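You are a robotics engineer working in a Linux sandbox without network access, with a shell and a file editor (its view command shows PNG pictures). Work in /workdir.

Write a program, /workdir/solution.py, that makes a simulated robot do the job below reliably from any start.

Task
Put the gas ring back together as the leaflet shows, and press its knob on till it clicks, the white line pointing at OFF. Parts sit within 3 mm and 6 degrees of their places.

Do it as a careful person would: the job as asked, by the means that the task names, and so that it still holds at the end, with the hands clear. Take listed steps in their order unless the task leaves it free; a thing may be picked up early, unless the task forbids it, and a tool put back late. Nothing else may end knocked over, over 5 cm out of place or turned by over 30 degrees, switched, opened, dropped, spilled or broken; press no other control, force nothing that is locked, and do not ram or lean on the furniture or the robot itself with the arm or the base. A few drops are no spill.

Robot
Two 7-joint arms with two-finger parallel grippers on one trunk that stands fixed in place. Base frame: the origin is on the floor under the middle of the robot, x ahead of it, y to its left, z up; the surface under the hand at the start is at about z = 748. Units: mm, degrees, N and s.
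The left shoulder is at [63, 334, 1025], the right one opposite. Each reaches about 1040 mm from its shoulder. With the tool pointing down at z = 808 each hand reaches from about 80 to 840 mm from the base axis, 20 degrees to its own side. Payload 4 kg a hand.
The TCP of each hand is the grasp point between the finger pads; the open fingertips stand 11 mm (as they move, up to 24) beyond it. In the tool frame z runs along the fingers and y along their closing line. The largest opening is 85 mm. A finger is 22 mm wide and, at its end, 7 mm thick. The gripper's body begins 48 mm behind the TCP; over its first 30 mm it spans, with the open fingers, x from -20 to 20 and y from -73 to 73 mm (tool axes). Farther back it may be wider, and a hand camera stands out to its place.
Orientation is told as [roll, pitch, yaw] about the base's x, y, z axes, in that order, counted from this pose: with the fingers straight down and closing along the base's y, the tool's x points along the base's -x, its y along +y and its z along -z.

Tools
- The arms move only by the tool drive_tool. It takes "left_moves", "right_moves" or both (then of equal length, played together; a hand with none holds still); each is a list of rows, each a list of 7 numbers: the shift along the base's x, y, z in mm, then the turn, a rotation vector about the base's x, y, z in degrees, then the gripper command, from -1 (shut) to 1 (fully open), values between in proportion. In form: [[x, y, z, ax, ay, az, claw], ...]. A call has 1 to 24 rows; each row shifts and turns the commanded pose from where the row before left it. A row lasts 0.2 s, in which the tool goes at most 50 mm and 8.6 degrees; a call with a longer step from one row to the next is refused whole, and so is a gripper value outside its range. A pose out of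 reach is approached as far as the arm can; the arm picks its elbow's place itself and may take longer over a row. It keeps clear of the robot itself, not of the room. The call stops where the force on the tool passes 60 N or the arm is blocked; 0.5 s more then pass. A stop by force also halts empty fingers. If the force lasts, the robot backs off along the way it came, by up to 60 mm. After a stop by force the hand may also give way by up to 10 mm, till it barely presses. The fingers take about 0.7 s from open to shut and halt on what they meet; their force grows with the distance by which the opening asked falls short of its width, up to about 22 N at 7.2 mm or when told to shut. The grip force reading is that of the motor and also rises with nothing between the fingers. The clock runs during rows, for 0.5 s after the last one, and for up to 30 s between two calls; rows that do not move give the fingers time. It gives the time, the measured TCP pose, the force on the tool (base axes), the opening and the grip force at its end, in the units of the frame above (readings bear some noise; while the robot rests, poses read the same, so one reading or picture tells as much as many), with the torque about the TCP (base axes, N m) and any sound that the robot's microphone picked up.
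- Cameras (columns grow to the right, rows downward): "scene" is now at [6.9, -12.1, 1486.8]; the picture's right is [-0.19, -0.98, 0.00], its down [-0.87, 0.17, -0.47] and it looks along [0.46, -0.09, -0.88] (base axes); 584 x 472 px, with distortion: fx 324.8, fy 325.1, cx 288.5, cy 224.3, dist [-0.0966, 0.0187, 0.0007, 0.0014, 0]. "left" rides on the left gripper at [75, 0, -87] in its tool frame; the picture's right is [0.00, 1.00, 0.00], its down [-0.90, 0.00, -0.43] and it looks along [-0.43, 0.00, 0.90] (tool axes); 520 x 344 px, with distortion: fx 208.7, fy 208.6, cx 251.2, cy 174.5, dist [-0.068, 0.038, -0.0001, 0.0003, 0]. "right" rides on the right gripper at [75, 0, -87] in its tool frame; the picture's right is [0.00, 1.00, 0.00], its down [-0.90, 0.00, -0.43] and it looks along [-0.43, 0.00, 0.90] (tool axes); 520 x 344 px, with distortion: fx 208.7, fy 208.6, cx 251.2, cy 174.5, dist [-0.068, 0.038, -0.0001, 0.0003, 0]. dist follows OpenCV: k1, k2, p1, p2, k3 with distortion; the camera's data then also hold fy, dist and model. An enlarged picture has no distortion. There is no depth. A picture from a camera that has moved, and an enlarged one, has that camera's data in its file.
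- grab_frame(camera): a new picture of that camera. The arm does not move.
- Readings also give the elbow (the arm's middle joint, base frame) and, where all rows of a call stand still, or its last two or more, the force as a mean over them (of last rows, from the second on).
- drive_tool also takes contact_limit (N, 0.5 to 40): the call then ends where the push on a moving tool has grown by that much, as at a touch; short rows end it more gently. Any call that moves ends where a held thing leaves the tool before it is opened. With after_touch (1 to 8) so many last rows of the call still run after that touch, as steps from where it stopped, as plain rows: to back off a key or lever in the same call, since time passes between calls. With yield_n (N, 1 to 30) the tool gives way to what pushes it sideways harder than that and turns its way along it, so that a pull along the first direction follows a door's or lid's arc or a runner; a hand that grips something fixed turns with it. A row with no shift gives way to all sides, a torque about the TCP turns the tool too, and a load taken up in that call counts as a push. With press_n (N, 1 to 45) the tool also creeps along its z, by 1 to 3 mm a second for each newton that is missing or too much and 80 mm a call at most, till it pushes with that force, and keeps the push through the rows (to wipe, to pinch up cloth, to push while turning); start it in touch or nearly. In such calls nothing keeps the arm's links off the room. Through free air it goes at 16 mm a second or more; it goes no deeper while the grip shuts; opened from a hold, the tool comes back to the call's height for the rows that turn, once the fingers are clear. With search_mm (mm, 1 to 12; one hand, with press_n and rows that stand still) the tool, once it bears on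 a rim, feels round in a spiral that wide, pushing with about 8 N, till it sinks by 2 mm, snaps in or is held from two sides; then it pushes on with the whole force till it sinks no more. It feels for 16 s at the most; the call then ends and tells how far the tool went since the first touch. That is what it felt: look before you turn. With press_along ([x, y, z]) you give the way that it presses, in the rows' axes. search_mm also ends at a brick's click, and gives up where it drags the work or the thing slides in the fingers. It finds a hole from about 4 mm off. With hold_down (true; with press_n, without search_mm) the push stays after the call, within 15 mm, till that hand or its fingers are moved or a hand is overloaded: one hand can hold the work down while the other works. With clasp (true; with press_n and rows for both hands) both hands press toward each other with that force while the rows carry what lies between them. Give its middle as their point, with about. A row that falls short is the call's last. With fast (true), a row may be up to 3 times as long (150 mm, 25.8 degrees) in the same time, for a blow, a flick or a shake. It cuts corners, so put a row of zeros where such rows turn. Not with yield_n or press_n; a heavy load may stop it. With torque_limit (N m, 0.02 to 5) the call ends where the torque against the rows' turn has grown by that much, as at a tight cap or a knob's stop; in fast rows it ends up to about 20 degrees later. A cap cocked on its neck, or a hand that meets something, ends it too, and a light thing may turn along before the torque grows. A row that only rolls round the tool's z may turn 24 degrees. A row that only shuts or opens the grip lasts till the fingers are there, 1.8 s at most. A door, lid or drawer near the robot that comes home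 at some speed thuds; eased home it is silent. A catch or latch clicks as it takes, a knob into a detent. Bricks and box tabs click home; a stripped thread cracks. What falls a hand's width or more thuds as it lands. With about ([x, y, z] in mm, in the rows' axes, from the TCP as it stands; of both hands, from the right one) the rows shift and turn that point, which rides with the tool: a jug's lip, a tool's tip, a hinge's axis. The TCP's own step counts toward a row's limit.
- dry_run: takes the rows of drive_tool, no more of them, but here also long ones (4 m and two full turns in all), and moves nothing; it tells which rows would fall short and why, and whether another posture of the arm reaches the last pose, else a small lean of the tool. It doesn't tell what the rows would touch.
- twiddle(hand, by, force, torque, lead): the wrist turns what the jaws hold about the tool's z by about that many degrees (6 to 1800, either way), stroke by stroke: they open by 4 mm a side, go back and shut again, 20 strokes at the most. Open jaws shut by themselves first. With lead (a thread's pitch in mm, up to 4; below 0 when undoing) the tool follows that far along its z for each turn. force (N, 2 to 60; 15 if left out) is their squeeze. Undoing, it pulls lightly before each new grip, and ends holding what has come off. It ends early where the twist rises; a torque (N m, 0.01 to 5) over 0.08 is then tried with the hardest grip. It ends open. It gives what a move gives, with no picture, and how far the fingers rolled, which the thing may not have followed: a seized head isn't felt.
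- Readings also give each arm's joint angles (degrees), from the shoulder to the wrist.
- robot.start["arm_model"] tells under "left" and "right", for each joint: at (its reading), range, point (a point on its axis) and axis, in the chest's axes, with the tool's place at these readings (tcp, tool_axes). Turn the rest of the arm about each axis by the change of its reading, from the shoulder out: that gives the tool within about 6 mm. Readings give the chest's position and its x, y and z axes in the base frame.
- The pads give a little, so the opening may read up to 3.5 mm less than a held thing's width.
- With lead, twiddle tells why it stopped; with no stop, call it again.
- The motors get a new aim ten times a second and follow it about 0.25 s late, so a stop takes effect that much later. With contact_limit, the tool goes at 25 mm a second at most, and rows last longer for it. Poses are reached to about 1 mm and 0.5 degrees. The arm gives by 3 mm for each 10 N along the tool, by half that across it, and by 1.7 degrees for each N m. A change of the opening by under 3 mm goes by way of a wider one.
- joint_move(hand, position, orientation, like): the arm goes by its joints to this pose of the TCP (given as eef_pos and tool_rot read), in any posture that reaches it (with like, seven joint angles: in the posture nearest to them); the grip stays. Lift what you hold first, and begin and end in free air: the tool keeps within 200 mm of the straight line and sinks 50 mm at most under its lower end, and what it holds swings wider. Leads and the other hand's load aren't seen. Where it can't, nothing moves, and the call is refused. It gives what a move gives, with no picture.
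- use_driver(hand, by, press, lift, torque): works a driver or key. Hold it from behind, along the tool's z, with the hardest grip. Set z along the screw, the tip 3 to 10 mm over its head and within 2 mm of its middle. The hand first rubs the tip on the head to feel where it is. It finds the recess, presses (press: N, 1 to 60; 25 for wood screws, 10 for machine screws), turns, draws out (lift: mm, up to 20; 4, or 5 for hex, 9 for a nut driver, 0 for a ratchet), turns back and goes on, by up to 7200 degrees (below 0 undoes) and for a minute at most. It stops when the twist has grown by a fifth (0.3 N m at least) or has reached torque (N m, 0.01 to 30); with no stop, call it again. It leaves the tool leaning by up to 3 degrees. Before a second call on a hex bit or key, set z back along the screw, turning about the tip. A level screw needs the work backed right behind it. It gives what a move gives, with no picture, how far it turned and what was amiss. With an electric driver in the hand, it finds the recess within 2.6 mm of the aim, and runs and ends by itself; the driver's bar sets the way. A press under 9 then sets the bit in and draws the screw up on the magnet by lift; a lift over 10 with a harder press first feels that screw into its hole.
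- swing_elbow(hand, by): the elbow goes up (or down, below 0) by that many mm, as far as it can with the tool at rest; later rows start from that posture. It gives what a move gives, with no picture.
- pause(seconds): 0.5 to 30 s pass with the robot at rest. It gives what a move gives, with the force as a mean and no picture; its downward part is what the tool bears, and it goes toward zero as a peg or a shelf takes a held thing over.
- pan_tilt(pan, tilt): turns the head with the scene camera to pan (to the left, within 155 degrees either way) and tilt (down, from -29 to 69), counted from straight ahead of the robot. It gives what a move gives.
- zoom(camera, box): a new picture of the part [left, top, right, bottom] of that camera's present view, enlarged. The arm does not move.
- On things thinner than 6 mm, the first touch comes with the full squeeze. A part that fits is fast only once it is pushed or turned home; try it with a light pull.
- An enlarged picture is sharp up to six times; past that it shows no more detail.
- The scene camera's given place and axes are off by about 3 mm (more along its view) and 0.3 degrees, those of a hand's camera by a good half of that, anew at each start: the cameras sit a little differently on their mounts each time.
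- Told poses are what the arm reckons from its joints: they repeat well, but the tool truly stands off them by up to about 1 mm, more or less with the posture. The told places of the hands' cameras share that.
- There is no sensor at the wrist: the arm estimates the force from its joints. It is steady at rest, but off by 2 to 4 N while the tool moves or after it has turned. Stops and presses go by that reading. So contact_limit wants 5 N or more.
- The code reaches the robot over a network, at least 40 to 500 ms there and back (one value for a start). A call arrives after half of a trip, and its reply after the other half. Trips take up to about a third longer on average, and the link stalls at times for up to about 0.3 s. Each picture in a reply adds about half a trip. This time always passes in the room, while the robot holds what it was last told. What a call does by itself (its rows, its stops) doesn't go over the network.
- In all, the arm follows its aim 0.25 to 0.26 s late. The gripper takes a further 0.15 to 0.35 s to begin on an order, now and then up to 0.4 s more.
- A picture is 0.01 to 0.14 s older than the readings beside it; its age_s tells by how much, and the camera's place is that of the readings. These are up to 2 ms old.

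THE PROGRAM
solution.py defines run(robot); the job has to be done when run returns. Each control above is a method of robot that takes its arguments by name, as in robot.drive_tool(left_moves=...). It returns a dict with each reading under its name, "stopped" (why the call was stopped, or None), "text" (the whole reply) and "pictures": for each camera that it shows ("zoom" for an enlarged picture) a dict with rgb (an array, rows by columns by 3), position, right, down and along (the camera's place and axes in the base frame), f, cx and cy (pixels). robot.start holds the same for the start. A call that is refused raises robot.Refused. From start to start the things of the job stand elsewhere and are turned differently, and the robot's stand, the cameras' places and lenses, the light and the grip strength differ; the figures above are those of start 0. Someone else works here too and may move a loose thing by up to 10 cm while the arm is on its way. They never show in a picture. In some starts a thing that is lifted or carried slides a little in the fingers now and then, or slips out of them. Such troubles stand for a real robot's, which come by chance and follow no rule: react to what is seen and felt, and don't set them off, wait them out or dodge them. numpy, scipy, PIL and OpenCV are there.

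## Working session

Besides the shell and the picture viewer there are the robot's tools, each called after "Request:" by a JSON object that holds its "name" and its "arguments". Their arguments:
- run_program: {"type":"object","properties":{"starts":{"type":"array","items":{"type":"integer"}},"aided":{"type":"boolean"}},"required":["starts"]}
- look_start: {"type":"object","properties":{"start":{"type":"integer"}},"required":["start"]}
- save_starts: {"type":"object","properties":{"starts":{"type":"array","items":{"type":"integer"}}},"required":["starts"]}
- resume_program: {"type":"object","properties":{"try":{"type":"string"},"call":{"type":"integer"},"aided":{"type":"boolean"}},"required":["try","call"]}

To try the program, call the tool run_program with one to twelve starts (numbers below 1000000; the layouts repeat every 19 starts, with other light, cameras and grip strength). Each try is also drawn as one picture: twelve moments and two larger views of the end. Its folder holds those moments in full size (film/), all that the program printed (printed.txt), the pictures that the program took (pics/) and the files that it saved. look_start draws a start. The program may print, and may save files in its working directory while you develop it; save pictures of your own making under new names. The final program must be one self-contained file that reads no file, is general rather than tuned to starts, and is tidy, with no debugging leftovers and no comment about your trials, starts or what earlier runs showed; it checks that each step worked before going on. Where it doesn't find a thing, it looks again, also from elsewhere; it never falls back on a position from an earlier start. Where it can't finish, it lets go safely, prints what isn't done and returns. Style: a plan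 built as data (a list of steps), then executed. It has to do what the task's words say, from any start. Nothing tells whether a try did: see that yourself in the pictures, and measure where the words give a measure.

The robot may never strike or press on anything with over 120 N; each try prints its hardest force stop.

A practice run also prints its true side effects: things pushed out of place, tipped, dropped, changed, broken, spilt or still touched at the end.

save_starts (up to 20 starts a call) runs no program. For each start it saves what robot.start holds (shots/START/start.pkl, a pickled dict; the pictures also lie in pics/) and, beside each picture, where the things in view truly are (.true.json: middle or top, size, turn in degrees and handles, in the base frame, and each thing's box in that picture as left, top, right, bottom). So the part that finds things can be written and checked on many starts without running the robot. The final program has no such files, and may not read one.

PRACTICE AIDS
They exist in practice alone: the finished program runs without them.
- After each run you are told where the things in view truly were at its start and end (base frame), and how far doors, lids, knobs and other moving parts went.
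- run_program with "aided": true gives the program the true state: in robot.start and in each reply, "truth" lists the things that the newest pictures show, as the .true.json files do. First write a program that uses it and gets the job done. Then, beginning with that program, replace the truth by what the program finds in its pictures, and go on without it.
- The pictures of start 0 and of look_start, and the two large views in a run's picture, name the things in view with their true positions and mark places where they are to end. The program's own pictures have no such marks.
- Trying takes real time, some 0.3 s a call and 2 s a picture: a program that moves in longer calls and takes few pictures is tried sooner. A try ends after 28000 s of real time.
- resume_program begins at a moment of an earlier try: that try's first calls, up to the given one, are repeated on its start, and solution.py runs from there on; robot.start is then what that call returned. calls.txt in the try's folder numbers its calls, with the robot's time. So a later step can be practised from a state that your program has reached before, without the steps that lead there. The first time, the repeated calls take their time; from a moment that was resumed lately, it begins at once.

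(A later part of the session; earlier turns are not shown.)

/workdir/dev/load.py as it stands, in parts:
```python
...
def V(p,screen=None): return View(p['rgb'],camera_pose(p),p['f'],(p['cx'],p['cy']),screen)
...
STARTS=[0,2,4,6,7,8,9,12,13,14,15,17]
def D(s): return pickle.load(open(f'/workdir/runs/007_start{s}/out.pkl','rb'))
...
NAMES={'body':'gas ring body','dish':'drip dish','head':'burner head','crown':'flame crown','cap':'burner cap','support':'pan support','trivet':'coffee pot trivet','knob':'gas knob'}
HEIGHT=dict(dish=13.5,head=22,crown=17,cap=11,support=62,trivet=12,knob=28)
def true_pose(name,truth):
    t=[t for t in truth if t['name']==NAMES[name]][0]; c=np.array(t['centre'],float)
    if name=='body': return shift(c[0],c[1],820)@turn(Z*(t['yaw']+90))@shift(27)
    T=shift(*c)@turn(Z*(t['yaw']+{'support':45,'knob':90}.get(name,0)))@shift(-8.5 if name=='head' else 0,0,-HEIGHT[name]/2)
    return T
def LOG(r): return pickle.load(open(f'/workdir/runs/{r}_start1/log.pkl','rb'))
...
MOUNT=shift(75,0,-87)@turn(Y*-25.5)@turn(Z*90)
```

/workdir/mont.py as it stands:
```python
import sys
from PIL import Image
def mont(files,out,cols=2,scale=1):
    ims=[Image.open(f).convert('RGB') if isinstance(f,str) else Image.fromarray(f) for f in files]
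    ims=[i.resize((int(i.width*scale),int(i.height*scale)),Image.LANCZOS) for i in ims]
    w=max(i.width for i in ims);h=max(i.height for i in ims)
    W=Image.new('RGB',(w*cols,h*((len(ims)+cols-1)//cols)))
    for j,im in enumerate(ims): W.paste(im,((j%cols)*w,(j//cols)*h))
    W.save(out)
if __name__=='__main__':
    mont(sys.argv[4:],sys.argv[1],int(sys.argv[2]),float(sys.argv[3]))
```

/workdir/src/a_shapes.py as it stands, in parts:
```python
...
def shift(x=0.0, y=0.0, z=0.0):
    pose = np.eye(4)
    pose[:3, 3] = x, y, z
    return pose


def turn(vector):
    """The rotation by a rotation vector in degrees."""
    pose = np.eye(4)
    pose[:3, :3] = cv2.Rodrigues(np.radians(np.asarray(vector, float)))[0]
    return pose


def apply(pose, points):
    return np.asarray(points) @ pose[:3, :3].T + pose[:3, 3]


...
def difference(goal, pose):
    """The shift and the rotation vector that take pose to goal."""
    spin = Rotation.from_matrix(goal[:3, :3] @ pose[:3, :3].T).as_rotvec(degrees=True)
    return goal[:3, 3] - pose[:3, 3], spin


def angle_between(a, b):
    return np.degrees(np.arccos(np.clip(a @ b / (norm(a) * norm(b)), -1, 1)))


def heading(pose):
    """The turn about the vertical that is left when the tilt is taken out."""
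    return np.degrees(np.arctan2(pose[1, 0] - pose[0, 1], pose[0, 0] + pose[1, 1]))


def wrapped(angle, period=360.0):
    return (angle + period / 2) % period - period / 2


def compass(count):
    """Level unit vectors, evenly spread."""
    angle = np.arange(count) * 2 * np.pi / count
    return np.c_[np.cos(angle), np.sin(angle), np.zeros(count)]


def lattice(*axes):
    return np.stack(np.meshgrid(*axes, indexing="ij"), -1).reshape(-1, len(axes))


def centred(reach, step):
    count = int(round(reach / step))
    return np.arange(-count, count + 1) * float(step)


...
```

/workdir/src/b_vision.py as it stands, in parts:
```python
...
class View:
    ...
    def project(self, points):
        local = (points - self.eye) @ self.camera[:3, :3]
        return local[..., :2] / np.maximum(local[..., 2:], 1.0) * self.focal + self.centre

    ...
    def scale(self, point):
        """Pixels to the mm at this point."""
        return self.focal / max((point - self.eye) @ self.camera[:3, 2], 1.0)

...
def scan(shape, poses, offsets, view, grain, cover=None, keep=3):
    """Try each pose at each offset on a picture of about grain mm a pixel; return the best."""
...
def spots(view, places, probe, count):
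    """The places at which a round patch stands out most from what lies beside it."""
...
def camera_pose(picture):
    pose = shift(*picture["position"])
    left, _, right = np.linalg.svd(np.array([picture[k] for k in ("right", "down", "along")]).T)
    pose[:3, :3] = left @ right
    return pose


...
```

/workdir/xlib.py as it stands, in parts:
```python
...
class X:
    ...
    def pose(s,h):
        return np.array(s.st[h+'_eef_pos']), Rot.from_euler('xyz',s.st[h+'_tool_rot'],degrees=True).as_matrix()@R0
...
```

```bash
cd /workdir; cat > dev/t11.py <<'EOF'
exec(open('/workdir/dev/load.py').read())
def crop(p,c,r=45):
    v=V(p); u=v.project(np.array(c,float)); k=v.scale(np.array(c,float)); print(round(k,1),end=' ')
    return cv2.resize(cv2.getRectSubPix(p['rgb'],(int(2*r*k),)*2,tuple(map(float,u))),(300,300),interpolation=cv2.INTER_CUBIC)
ims=[]
for n in('gas knob','burner head','burner cap'):
    for s in STARTS:
        d=D(s); ims.append(crop(d['close'][n],[t for t in d['truth'] if t['name']==n][0]['centre'],40 if 'knob' in n else 55))
mont(ims,'pics/a.png',6,1)
EOF
python dev/t11.py
```

```text
2.8 2.3 2.5 2.0 2.2 1.9 2.1 2.3 2.4 2.2 2.9 2.1 2.3 2.3 2.5 2.1 2.1 1.9 2.1 2.3 2.3 2.0 2.5 1.9 2.8 2.3 2.6 2.2 2.3 1.9 2.2 2.4 2.4 2.0 2.7 2.1 
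```

View /workdir/pics/a.png

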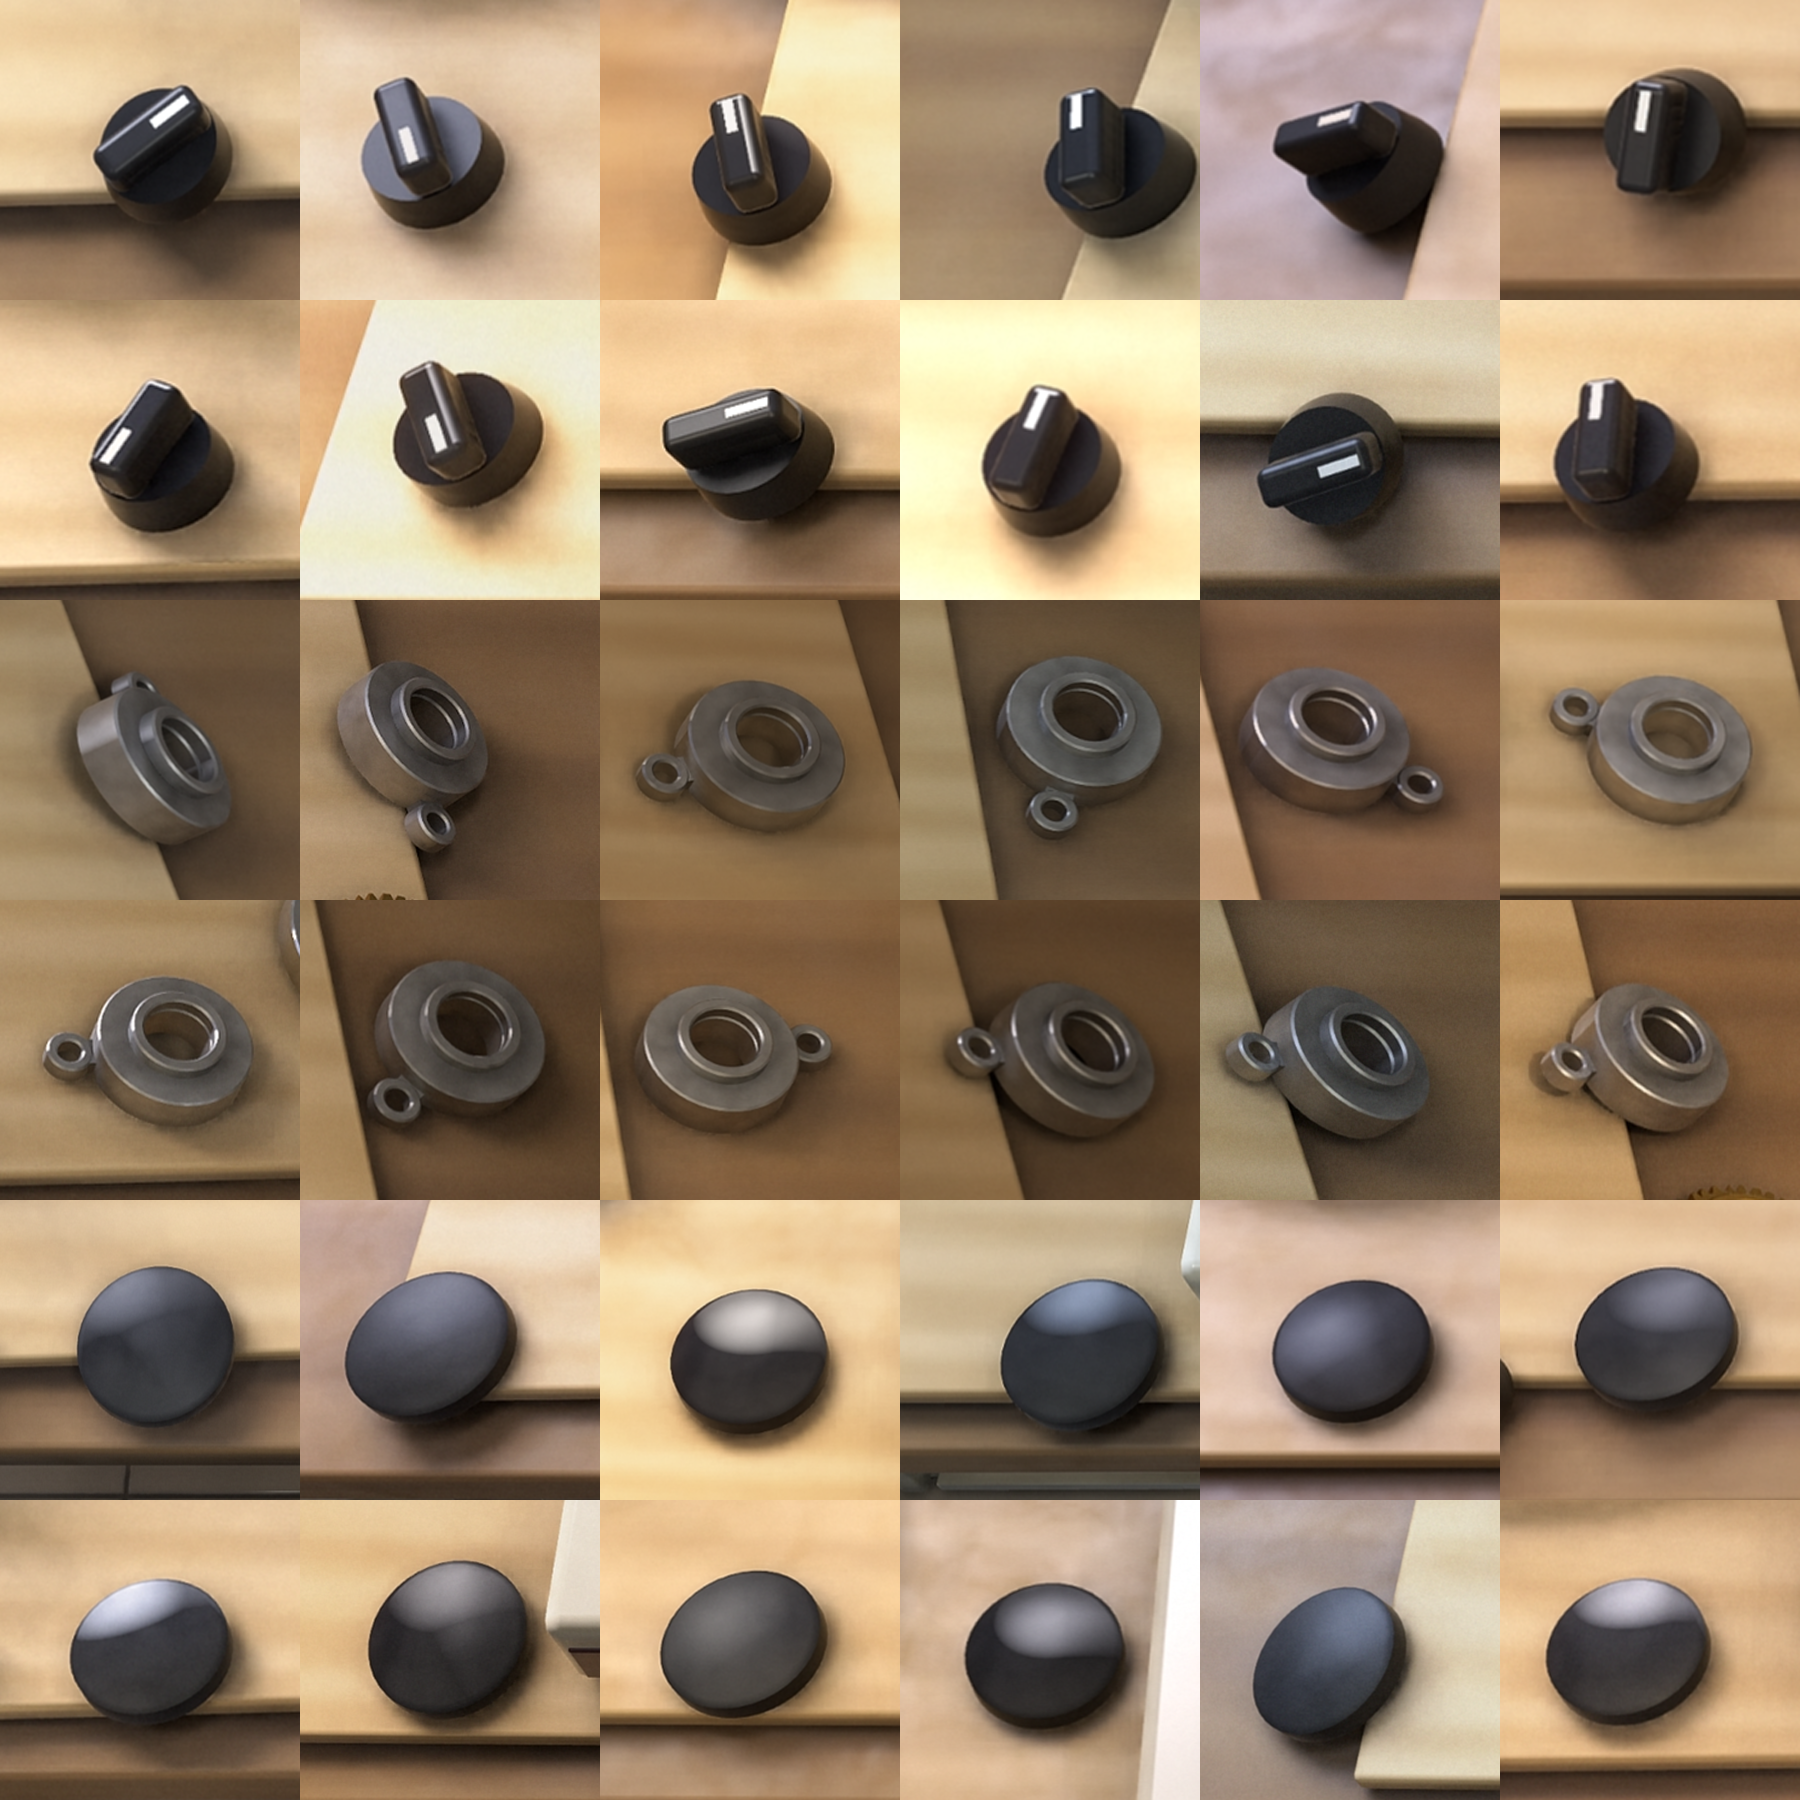

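```bash
cd /workdir; cat > dev/t12.py <<'EOF'
exec(open('/workdir/dev/load.py').read())
GREY,DARK,BRASS=(-.5,-1),(-1,-.3),(0,1)
def tilts(*angles): return [turn(Z*0)]+[turn(w*a) for a in angles for w in compass(int(a/2)+2)]
P=dict(crown=((BRASS,[(24,42,12)]),tilts(12,24),[0]),
 head=((GREY,[(22,46,14)]),tilts(12,24),[0]),
 cap=((DARK,[(10,40,8),(22,40,8)]),tilts(10,20),[0]),
 knob=((DARK,[(11,30,12)]),tilts(12,24,36),range(0,360,15)))
rng=np.random.default_rng(0)
ims=[]
for name,(probe,tl,yaws) in P.items():
  sh=globals()[name+'_shape'](); print(name,len(sh.edges),len(tl)*len(yaws))
  for s in STARTS:
    d=D(s); v=V(d['close'][NAMES[name]]); T=true_pose(name,d['truth']); tt=[t for t in d['truth'] if t['name']==NAMES[name]][0]; t0=time.time()
    a,p=spots(v,lattice(centred(20,2)+T[0,3],centred(20,2)+T[1,3],[757.]),probe,1)[0]; h=HEIGHT[name]/2
    ps=scan(sh,[shift(*p)@shift(z=h)@t@turn(Z*y)@shift(z=-h) for t in tl for y in yaws],lattice(centred(9,1),centred(9,1),[0]),v,1,keep=8)
    sl=(10,10,4,10,10,10)
    rs=sorted((fit(sh,q,[v],reach=1.2,slack=sl) for q in ps),key=lambda r:-r.match); m1=[round(float(r.match),2) for r in rs]
    if name in('head','knob'):
        ps=scan(sh,[rs[0].pose@turn(Z*y) for y in range(0,360,4)],lattice(centred(1.4,.7),centred(1.4,.7),[0]),v,.7,keep=3)
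        rs=sorted(rs+[fit(sh,q,[v],reach=.8,slack=sl) for q in ps],key=lambda r:-r.match)
    r=rs[0]
    cen=apply(r.pose,[8.5 if name=='head' else 0,0,h])
    print('  ',s,m1,round(r.match,2),cen-tt['centre'],'tilt',tt['tilt'],round(angle_between(r.pose[:3,2],Z)),'yaw',round(wrapped(heading(r.pose)-heading(T),{'support':90,'trivet':90,'head':360,'knob':360}.get(name,1))),round(time.time()-t0,1))
EOF
python dev/t12.py
```

```text
crown 576 23
   0 [0.6, 0.5, 0.47, 0.43, 0.4, 0.39, 0.35, 0.28] 0.6 [ 2.24 -3.48  0.6 ] tilt 20 20 yaw 0 0.2
   2 [0.57, 0.57, 0.57, 0.57, 0.55, 0.49, 0.46, 0.32] 0.57 [ 1.08  7.15 -3.44] tilt 0 1 yaw 0 0.2
   4 [0.6, 0.6, 0.59, 0.59, 0.59, 0.48, 0.48, 0.46] 0.6 [-0.89  4.28 -0.49] tilt 0 1 yaw 0 0.1
   6 [0.62, 0.56, 0.56, 0.56, 0.53, 0.43, 0.37, 0.35] 0.62 [ 1.37 -9.53  1.26] tilt 13 13 yaw 0 0.1
   7 [0.6, 0.54, 0.53, 0.52, 0.46, 0.41, 0.39, 0.37] 0.6 [ 2.71 -0.2  -0.33] tilt 16 17 yaw 0 0.1
   8 [0.64, 0.64, 0.64, 0.56, 0.56, 0.56, 0.54, 0.51] 0.64 [6.23 0.38 3.28] tilt 0 0 yaw 0 0.1
   9 [0.59, 0.59, 0.59, 0.55, 0.48, 0.42, 0.41, 0.4] 0.59 [ 2.44  0.2  -1.32] tilt 0 1 yaw 0 0.1
   12 [0.61, 0.61, 0.59, 0.5, 0.5, 0.34, 0.32, 0.32] 0.61 [ 1.63  0.57 -0.46] tilt 20 21 yaw 0 0.1
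   13 [0.58, 0.58, 0.58, 0.58, 0.48, 0.47, 0.47, 0.41] 0.58 [ 1.82  3.17 -1.8 ] tilt 0 0 yaw 0 0.1
   14 [0.56, 0.56, 0.51, 0.49, 0.49, 0.43, 0.42, 0.33] 0.56 [-1.88 -1.54  1.14] tilt 19 19 yaw 0 0.1
   15 [0.6, 0.46, 0.38, 0.37, 0.34, 0.29, 0.27, 0.22] 0.6 [-1.5   6.74  0.84] tilt 22 22 yaw 0 0.1
   17 [0.59, 0.59, 0.59, 0.59, 0.56, 0.52, 0.51, 0.43] 0.59 [-4.03  6.64  4.03] tilt 0 1 yaw 0 0.1
head 516 23
   0 [0.55, 0.53, 0.33, 0.22, 0.19, 0.19, 0.16, 0.16] 0.62 [-4.72 -3.3   5.27] tilt 26 26 yaw -40 0.2
   2 [0.33, 0.32, 0.31, 0.26, 0.2, 0.2, 0.19, 0.19] 0.46 [-3.36 10.69  2.06] tilt 24 26 yaw -3 0.2
   4 [0.53, 0.53, 0.53, 0.34, 0.34, 0.34, 0.32, 0.3] 0.62 [ 0.08  2.19 -3.67] tilt 0 0 yaw 0 0.2
   6 [0.55, 0.55, 0.55, 0.4, 0.39, 0.39, 0.38, 0.33] 0.65 [ 0.78 -8.6   2.72] tilt 0 0 yaw -1 0.2
   7 [0.42, 0.41, 0.41, 0.4, 0.4, 0.29, 0.27, 0.22] 0.61 [0.94 0.76 2.02] tilt 0 0 yaw 0 0.2
   8 [0.49, 0.49, 0.41, 0.4, 0.39, 0.39, 0.32, 0.28] 0.6 [ 6.78 -0.72  0.15] tilt 0 1 yaw 1 0.2
   9 [0.57, 0.57, 0.57, 0.43, 0.43, 0.42, 0.38, 0.37] 0.67 [1.09 0.39 0.79] tilt 0 1 yaw 0 0.2
   12 [0.54, 0.54, 0.53, 0.53, 0.36, 0.35, 0.33, 0.3] 0.63 [-0.19  1.21  1.41] tilt 0 0 yaw 0 0.2
   13 [0.54, 0.54, 0.39, 0.39, 0.38, 0.38, 0.32, 0.29] 0.64 [ 0.13  3.56 -0.19] tilt 0 0 yaw 0 0.2
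   14 [0.31, 0.31, 0.29, 0.28, 0.25, 0.25, 0.25, 0.23] 0.46 [  1.35 -12.69  -3.19] tilt 12 21 yaw -142 0.2
   15 [0.35, 0.31, 0.28, 0.27, 0.25, 0.21, 0.2, 0.2] 0.63 [-3.    8.19  1.52] tilt 14 14 yaw 1 0.2
   17 [0.57, 0.57, 0.56, 0.56, 0.51, 0.43, 0.37, 0.31] 0.65 [-3.33  5.96  2.64] tilt 19 19 yaw -1 0.2
cap 184 20
   0 [0.77, 0.75, 0.75, 0.74, 0.74, 0.7, 0.7, 0.67] 0.77 [ 1.49 -2.13 -0.42] tilt 0 18 yaw 0 0.1
   2 [0.81, 0.81, 0.81, 0.59, 0.59, 0.58, 0.58, 0.45] 0.81 [ 2.32  8.4  -1.87] tilt 0 0 yaw 0 0.1
   4 [0.83, 0.83, 0.6, 0.59, 0.58, 0.5, 0.48, 0.45] 0.83 [-1.24  0.66 -5.11] tilt 0 0 yaw 0 0.1
   6 [0.58, 0.56, 0.55, 0.55, 0.43, 0.42, 0.42, 0.4] 0.58 [ -0.13 -10.71  -6.67] tilt 0 9 yaw 0 0.1
   7 [0.86, 0.86, 0.86, 0.66, 0.65, 0.65, 0.64, 0.45] 0.86 [ 2.64  0.08 -3.89] tilt 0 0 yaw 0 0.1
   8 [0.6, 0.47, 0.47, 0.46, 0.46, 0.46, 0.44, 0.44] 0.6 [ 4.86 -1.77 -2.4 ] tilt 0 9 yaw 0 0.1
   9 [0.77, 0.77, 0.77, 0.75, 0.54, 0.53, 0.51, 0.51] 0.77 [ 2.04  0.7  -3.92] tilt 0 1 yaw 0 0.1
   12 [0.7, 0.69, 0.59, 0.56, 0.56, 0.56, 0.52, 0.51] 0.7 [ 4.99  1.3  -1.76] tilt 0 0 yaw 0 0.1
   13 [0.9, 0.9, 0.67, 0.67, 0.67, 0.67, 0.67, 0.48] 0.9 [ 4.42  4.2  -2.58] tilt 0 0 yaw 0 0.1
   14 [0.8, 0.79, 0.66, 0.65, 0.62, 0.53, 0.51, 0.47] 0.8 [-0.87  1.89 -1.51] tilt 0 0 yaw 0 0.1
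   15 [0.79, 0.78, 0.48, 0.48, 0.37, 0.36, 0.33, 0.33] 0.79 [-5.34  6.5   0.47] tilt 16 16 yaw 0 0.1
   17 [0.84, 0.64, 0.63, 0.63, 0.62, 0.62, 0.62, 0.57] 0.84 [-0.67  7.37  1.18] tilt 0 1 yaw 0 0.1
knob 210 1032
   0 [0.74, 0.64, 0.53, 0.53, 0.52, 0.5, 0.46, 0.41] 0.74 [ 1.26 -1.9  -0.59] tilt 0 0 yaw 2 1.0
   2 [0.87, 0.87, 0.87, 0.66, 0.57, 0.57, 0.57, 0.54] 0.87 [-0.28  6.92  1.76] tilt 0 0 yaw 1 1.1
   4 [0.86, 0.86, 0.85, 0.42, 0.32, 0.32, 0.31, 0.26] 0.87 [-2.99  0.03 -2.84] tilt 0 0 yaw 0 1.0
   6 [0.85, 0.84, 0.83, 0.83, 0.82, 0.62, 0.61, 0.59] 0.85 [  1.16 -10.36  -7.44] tilt 0 1 yaw 0 1.0
   7 [0.79, 0.79, 0.77, 0.61, 0.61, 0.6, 0.6, 0.6] 0.79 [-2.04 -2.41  2.28] tilt 22 23 yaw -1 1.0
   8 [0.75, 0.75, 0.74, 0.59, 0.59, 0.53, 0.53, 0.49] 0.75 [ 5.38 -1.64 -0.9 ] tilt 34 34 yaw -1 1.0
   9 [0.87, 0.87, 0.86, 0.69, 0.67, 0.65, 0.6, 0.46] 0.87 [-0.5  -0.48  0.13] tilt 0 0 yaw 0 1.0
   12 [0.89, 0.89, 0.89, 0.89, 0.59, 0.59, 0.55, 0.54] 0.89 [5.86 0.67 0.09] tilt 0 0 yaw -1 1.0
   13 [0.84, 0.84, 0.84, 0.84, 0.82, 0.7, 0.65, 0.57] 0.84 [ 3.86  3.69 -2.  ] tilt 0 0 yaw 0 1.0
   14 [0.83, 0.83, 0.83, 0.8, 0.64, 0.64, 0.63, 0.62] 0.84 [-3.17  0.74  2.93] tilt 0 1 yaw -1 1.0
   15 [0.7, 0.7, 0.42, 0.39, 0.36, 0.33, 0.32, 0.31] 0.71 [-4.43  5.41  0.52] tilt 29 29 yaw -3 1.0
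   17 [0.75, 0.75, 0.74, 0.74, 0.45, 0.45, 0.45, 0.4] 0.76 [-2.71  6.83  4.8 ] tilt 0 1 yaw 1 1.0
```

```bash
cd /workdir; cat > dev/t13.py <<'EOF'
exec(open('/workdir/dev/load.py').read())
def tool(st,h):
    T=shift(*st[h+'_eef_pos']);T[:3,:3]=Rotation.from_euler('xyz',st[h+'_tool_rot'],degrees=True).as_matrix()@np.diag([-1,1,-1]);return T
for p in LOG('005')[:28]:
    h=p['cam']; st=p['st']
    if h=='right': print(p['tag'],*difference(camera_pose(p)@inv(MOUNT),tool(st,h)),st[h+'_joint angles'],st[h+'_elbow'],st[h+'_eef_pos'],st[h+'_tool_rot'],[v for k,v in st.items() if 'allow' in k])
print(p['position'],p['right'])
for s in range(8):
    st=pickle.load(open(f'shots/{s}/start.pkl','rb'))
    print(s,[(*difference(camera_pose(st['pictures'][h])@inv(MOUNT),tool(st,h)),st[h+'_eef_pos']) for h in('left','right')])
print([k for k in st])
EOF
python dev/t13.py
```

```text
burner head pre [0.15 0.12 1.25] [-0.04  0.06 -0.11] [12.7, 42.3, 48.8, 103.0, -39.3, 53.1, -126.9] [340.9, -274.1, 1333.0] [494.6, -471.7, 831.8] [-0.1, -0.1, -0.4] [[70.0, -360.0]]
burner head at [0.63 0.39 1.45] [-0.09  0.01 -0.08] [9.8, 47.2, 44.4, 104.5, -44.2, 47.3, -122.7] [368.0, -283.8, 1307.0] [495.4, -473.3, 781.3] [0.0, 0.1, 0.1] [[70.0, -360.0]]
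burner head held [0.4  0.28 1.52] [-0.1   0.06 -0.07] [11.3, 44.3, 46.8, 103.7, -41.2, 50.9, -124.8] [353.1, -278.9, 1323.0] [494.8, -472.6, 811.3] [0.2, 0.0, 0.1] []
burner head held2 [0.49 0.23 1.58] [-0.06  0.04 -0.08] [77.3, 45.9, 85.4, 87.7, -45.9, 88.2, -172.2] [137.9, -32.8, 1313.0] [450.4, -70.8, 989.9] [0.1, -0.1, -0.1] []
burner head held3 [ 0.33 -0.1   1.75] [-0.03 -0.   -0.07] [54.2, 33.6, 69.7, 109.8, -69.8, 86.0, -139.8] [206.9, -142.9, 1371.9] [450.5, -79.2, 986.5] [40.0, -0.4, 0.0] [[40.0, -330.0]]
flame crown pre [0.39 0.51 1.81] [-0.02  0.07 -0.07] [30.2, 35.5, 69.9, 132.5, -49.5, 45.9, -105.0] [280.0, -213.3, 1364.1] [342.1, -425.7, 831.6] [0.0, 0.0, 0.1] [[90.0, -360.0]]
flame crown at [0.25 0.24 1.57] [-0.07  0.   -0.06] [22.4, 41.5, 59.2, 135.1, -63.0, 39.6, -94.3] [324.9, -229.7, 1336.0] [342.4, -425.2, 781.2] [0.0, 0.1, 0.1] [[90.0, -360.0]]
flame crown held [0.62 0.33 1.33] [-0.04  0.05 -0.03] [26.9, 37.6, 65.2, 133.9, -54.6, 42.8, -101.1] [297.0, -219.9, 1355.1] [341.5, -424.6, 811.0] [0.0, 0.0, 0.1] []
flame crown held2 [0.59 0.35 1.56] [-0.08  0.08 -0.02] [77.6, 48.8, 89.7, 87.6, -48.9, 91.1, -169.6] [139.9, -19.0, 1297.0] [451.1, -71.0, 989.6] [0.0, -0.2, 0.0] []
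flame crown held3 [0.66 0.24 0.77] [-0.06  0.02 -0.09] [56.4, 36.6, 75.0, 109.8, -71.5, 90.2, -139.0] [210.2, -121.9, 1358.9] [449.1, -78.8, 986.3] [39.8, 0.0, -0.2] [[40.0, -320.0]]
coffee pot trivet pre [0.4  0.38 1.68] [-0.1   0.04 -0.05] [52.9, 39.0, 72.6, 128.2, -51.0, 51.4, -127.3] [230.9, -121.1, 1348.1] [381.2, -307.5, 836.9] [0.5, -0.1, -0.2] [[70.0, -360.0]]
coffee pot trivet at [0.72 0.69 1.34] [-0.03  0.02 -0.08] [47.0, 44.7, 63.6, 130.6, -61.8, 45.6, -119.0] [271.2, -116.9, 1320.0] [381.1, -308.3, 786.2] [-0.1, 0.1, 0.3] [[70.0, -360.0]]
coffee pot trivet held [0.7  0.38 1.72] [-0.05  0.03 -0.06] [50.6, 41.2, 68.9, 129.3, -54.8, 48.7, -124.8] [246.0, -119.1, 1338.1] [380.7, -307.8, 816.5] [0.0, 0.1, -0.2] []
coffee pot trivet held2 [0.49 0.37 1.36] [-0.03  0.08 -0.09] [77.4, 45.5, 84.7, 87.4, -45.2, 87.8, -172.8] [137.1, -35.1, 1315.0] [450.6, -69.8, 990.3] [-0.2, -0.2, 0.1] []
coffee pot trivet held3 [0.63 0.34 1.58] [-0.14  0.09 -0.01] [53.6, 33.4, 69.0, 109.3, -69.3, 86.1, -140.8] [208.1, -145.0, 1372.9] [450.0, -80.0, 987.2] [40.0, 0.4, -0.3] [[40.0, -330.0]]
drip dish pre [0.19 0.4  1.56] [-0.06  0.08 -0.12] [24.4, 53.5, 62.7, 90.2, -50.1, 67.8, -131.2] [374.9, -197.0, 1269.9] [570.9, -413.9, 839.8] [-0.4, -0.2, 0.2] [[50.0, -360.0]]
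drip dish at [0.7  0.43 1.58] [-0.04  0.07 -0.07] [22.5, 57.5, 58.7, 92.2, -54.4, 62.7, -128.4] [393.9, -201.0, 1246.0] [570.5, -413.8, 788.3] [0.1, -0.2, 0.1] [[50.0, -360.0]]
drip dish held [0.28 0.2  1.36] [-0.08  0.08 -0.08] [23.3, 54.9, 60.6, 91.0, -51.6, 65.5, -130.3] [382.0, -200.1, 1262.0] [571.2, -414.0, 818.8] [0.0, -0.2, 0.1] []
drip dish held2 [0.64 0.23 1.62] [-0.09  0.01 -0.05] [77.5, 46.3, 86.0, 87.8, -46.3, 88.6, -171.7] [138.0, -30.9, 1310.8] [450.1, -70.0, 989.7] [0.2, -0.1, 0.1] []
drip dish held3 [0.83 0.09 1.51] [-0.21  0.05 -0.04] [53.8, 39.2, 66.2, 112.7, -75.4, 83.3, -135.8] [227.1, -116.9, 1347.1] [449.4, -60.8, 936.6] [39.4, 0.3, -0.1] [[40.0, -320.0]]
[ 375.5 -115.5 1006. ] [0.01 0.78 0.63]
0 [(array([-0.41, -0.75, -0.51]), array([-0.03,  0.01,  0.  ]), [541.9, -40.8, 1097.4]), (array([-0.75, -0.49,  1.34]), array([-0.09,  0.07,  0.03]), [493.5, -535.0, 1061.8])]
1 [(array([ 0.08,  0.27, -0.59]), array([-0.03,  0.05, -0.06]), [374.7, -27.4, 1041.0]), (array([0.37, 0.19, 1.46]), array([-0.04,  0.06, -0.1 ]), [509.5, -462.7, 1063.9])]
2 [(array([ 0.37,  0.27, -0.42]), array([-0.02,  0.02, -0.07]), [481.4, 251.2, 1061.9]), (array([ 0.44, -0.21,  1.04]), array([-0.03, -0.03,  0.  ]), [437.6, -141.3, 1134.5])]
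3 [(array([-0.52,  0.49, -0.43]), array([ 0.01, -0.06, -0.01]), [425.1, 175.1, 1123.8]), (array([-0.25,  0.9 ,  1.54]), array([ 0.01, -0.03, -0.01]), [503.3, -204.7, 1041.5])]
4 [(array([-0.27, -0.68, -0.17]), array([ 0.04, -0.02, -0.14]), [455.0, 67.0, 1125.2]), (array([-0.53, -0.35,  1.25]), array([ 0.06, -0.01, -0.09]), [501.8, -433.4, 1073.9])]
5 [(array([ 0.71, -0.08, -0.58]), array([0.06, 0.06, 0.1 ]), [405.1, 217.6, 1100.0]), (array([ 0.4 , -0.1 ,  1.22]), array([0.03, 0.06, 0.11]), [434.3, -151.7, 1078.7])]
6 [(array([-0.59, -0.32, -0.37]), array([-0.  ,  0.03, -0.01]), [381.2, 256.3, 1123.2]), (array([-0.89, -0.31,  1.02]), array([-0.02,  0.06,  0.07]), [445.6, -111.8, 1072.3])]
7 [(array([-0.39, -0.67, -0.38]), array([-0.03, -0.04, -0.07]), [442.3, 126.6, 1098.6]), (array([-0.75, -0.43,  1.43]), array([-0.03, -0.1 ,  0.02]), [456.2, -295.7, 1036.8])]
['stopped', 'text', 't', 'left_eef_pos', 'left_tool_rot', 'left_wrist_force', 'left_torque', 'left_grip_width', 'left_grip_force', 'left_joint angles', 'left_elbow', 'right_eef_pos', 'right_tool_rot', 'right_wrist_force', 'right_torque', 'right_grip_width', 'right_grip_force', 'right_joint angles', 'right_elbow', 'chest position', 'chest axes', 'head pan, tilt', 'pictures', 'arm_model']
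```

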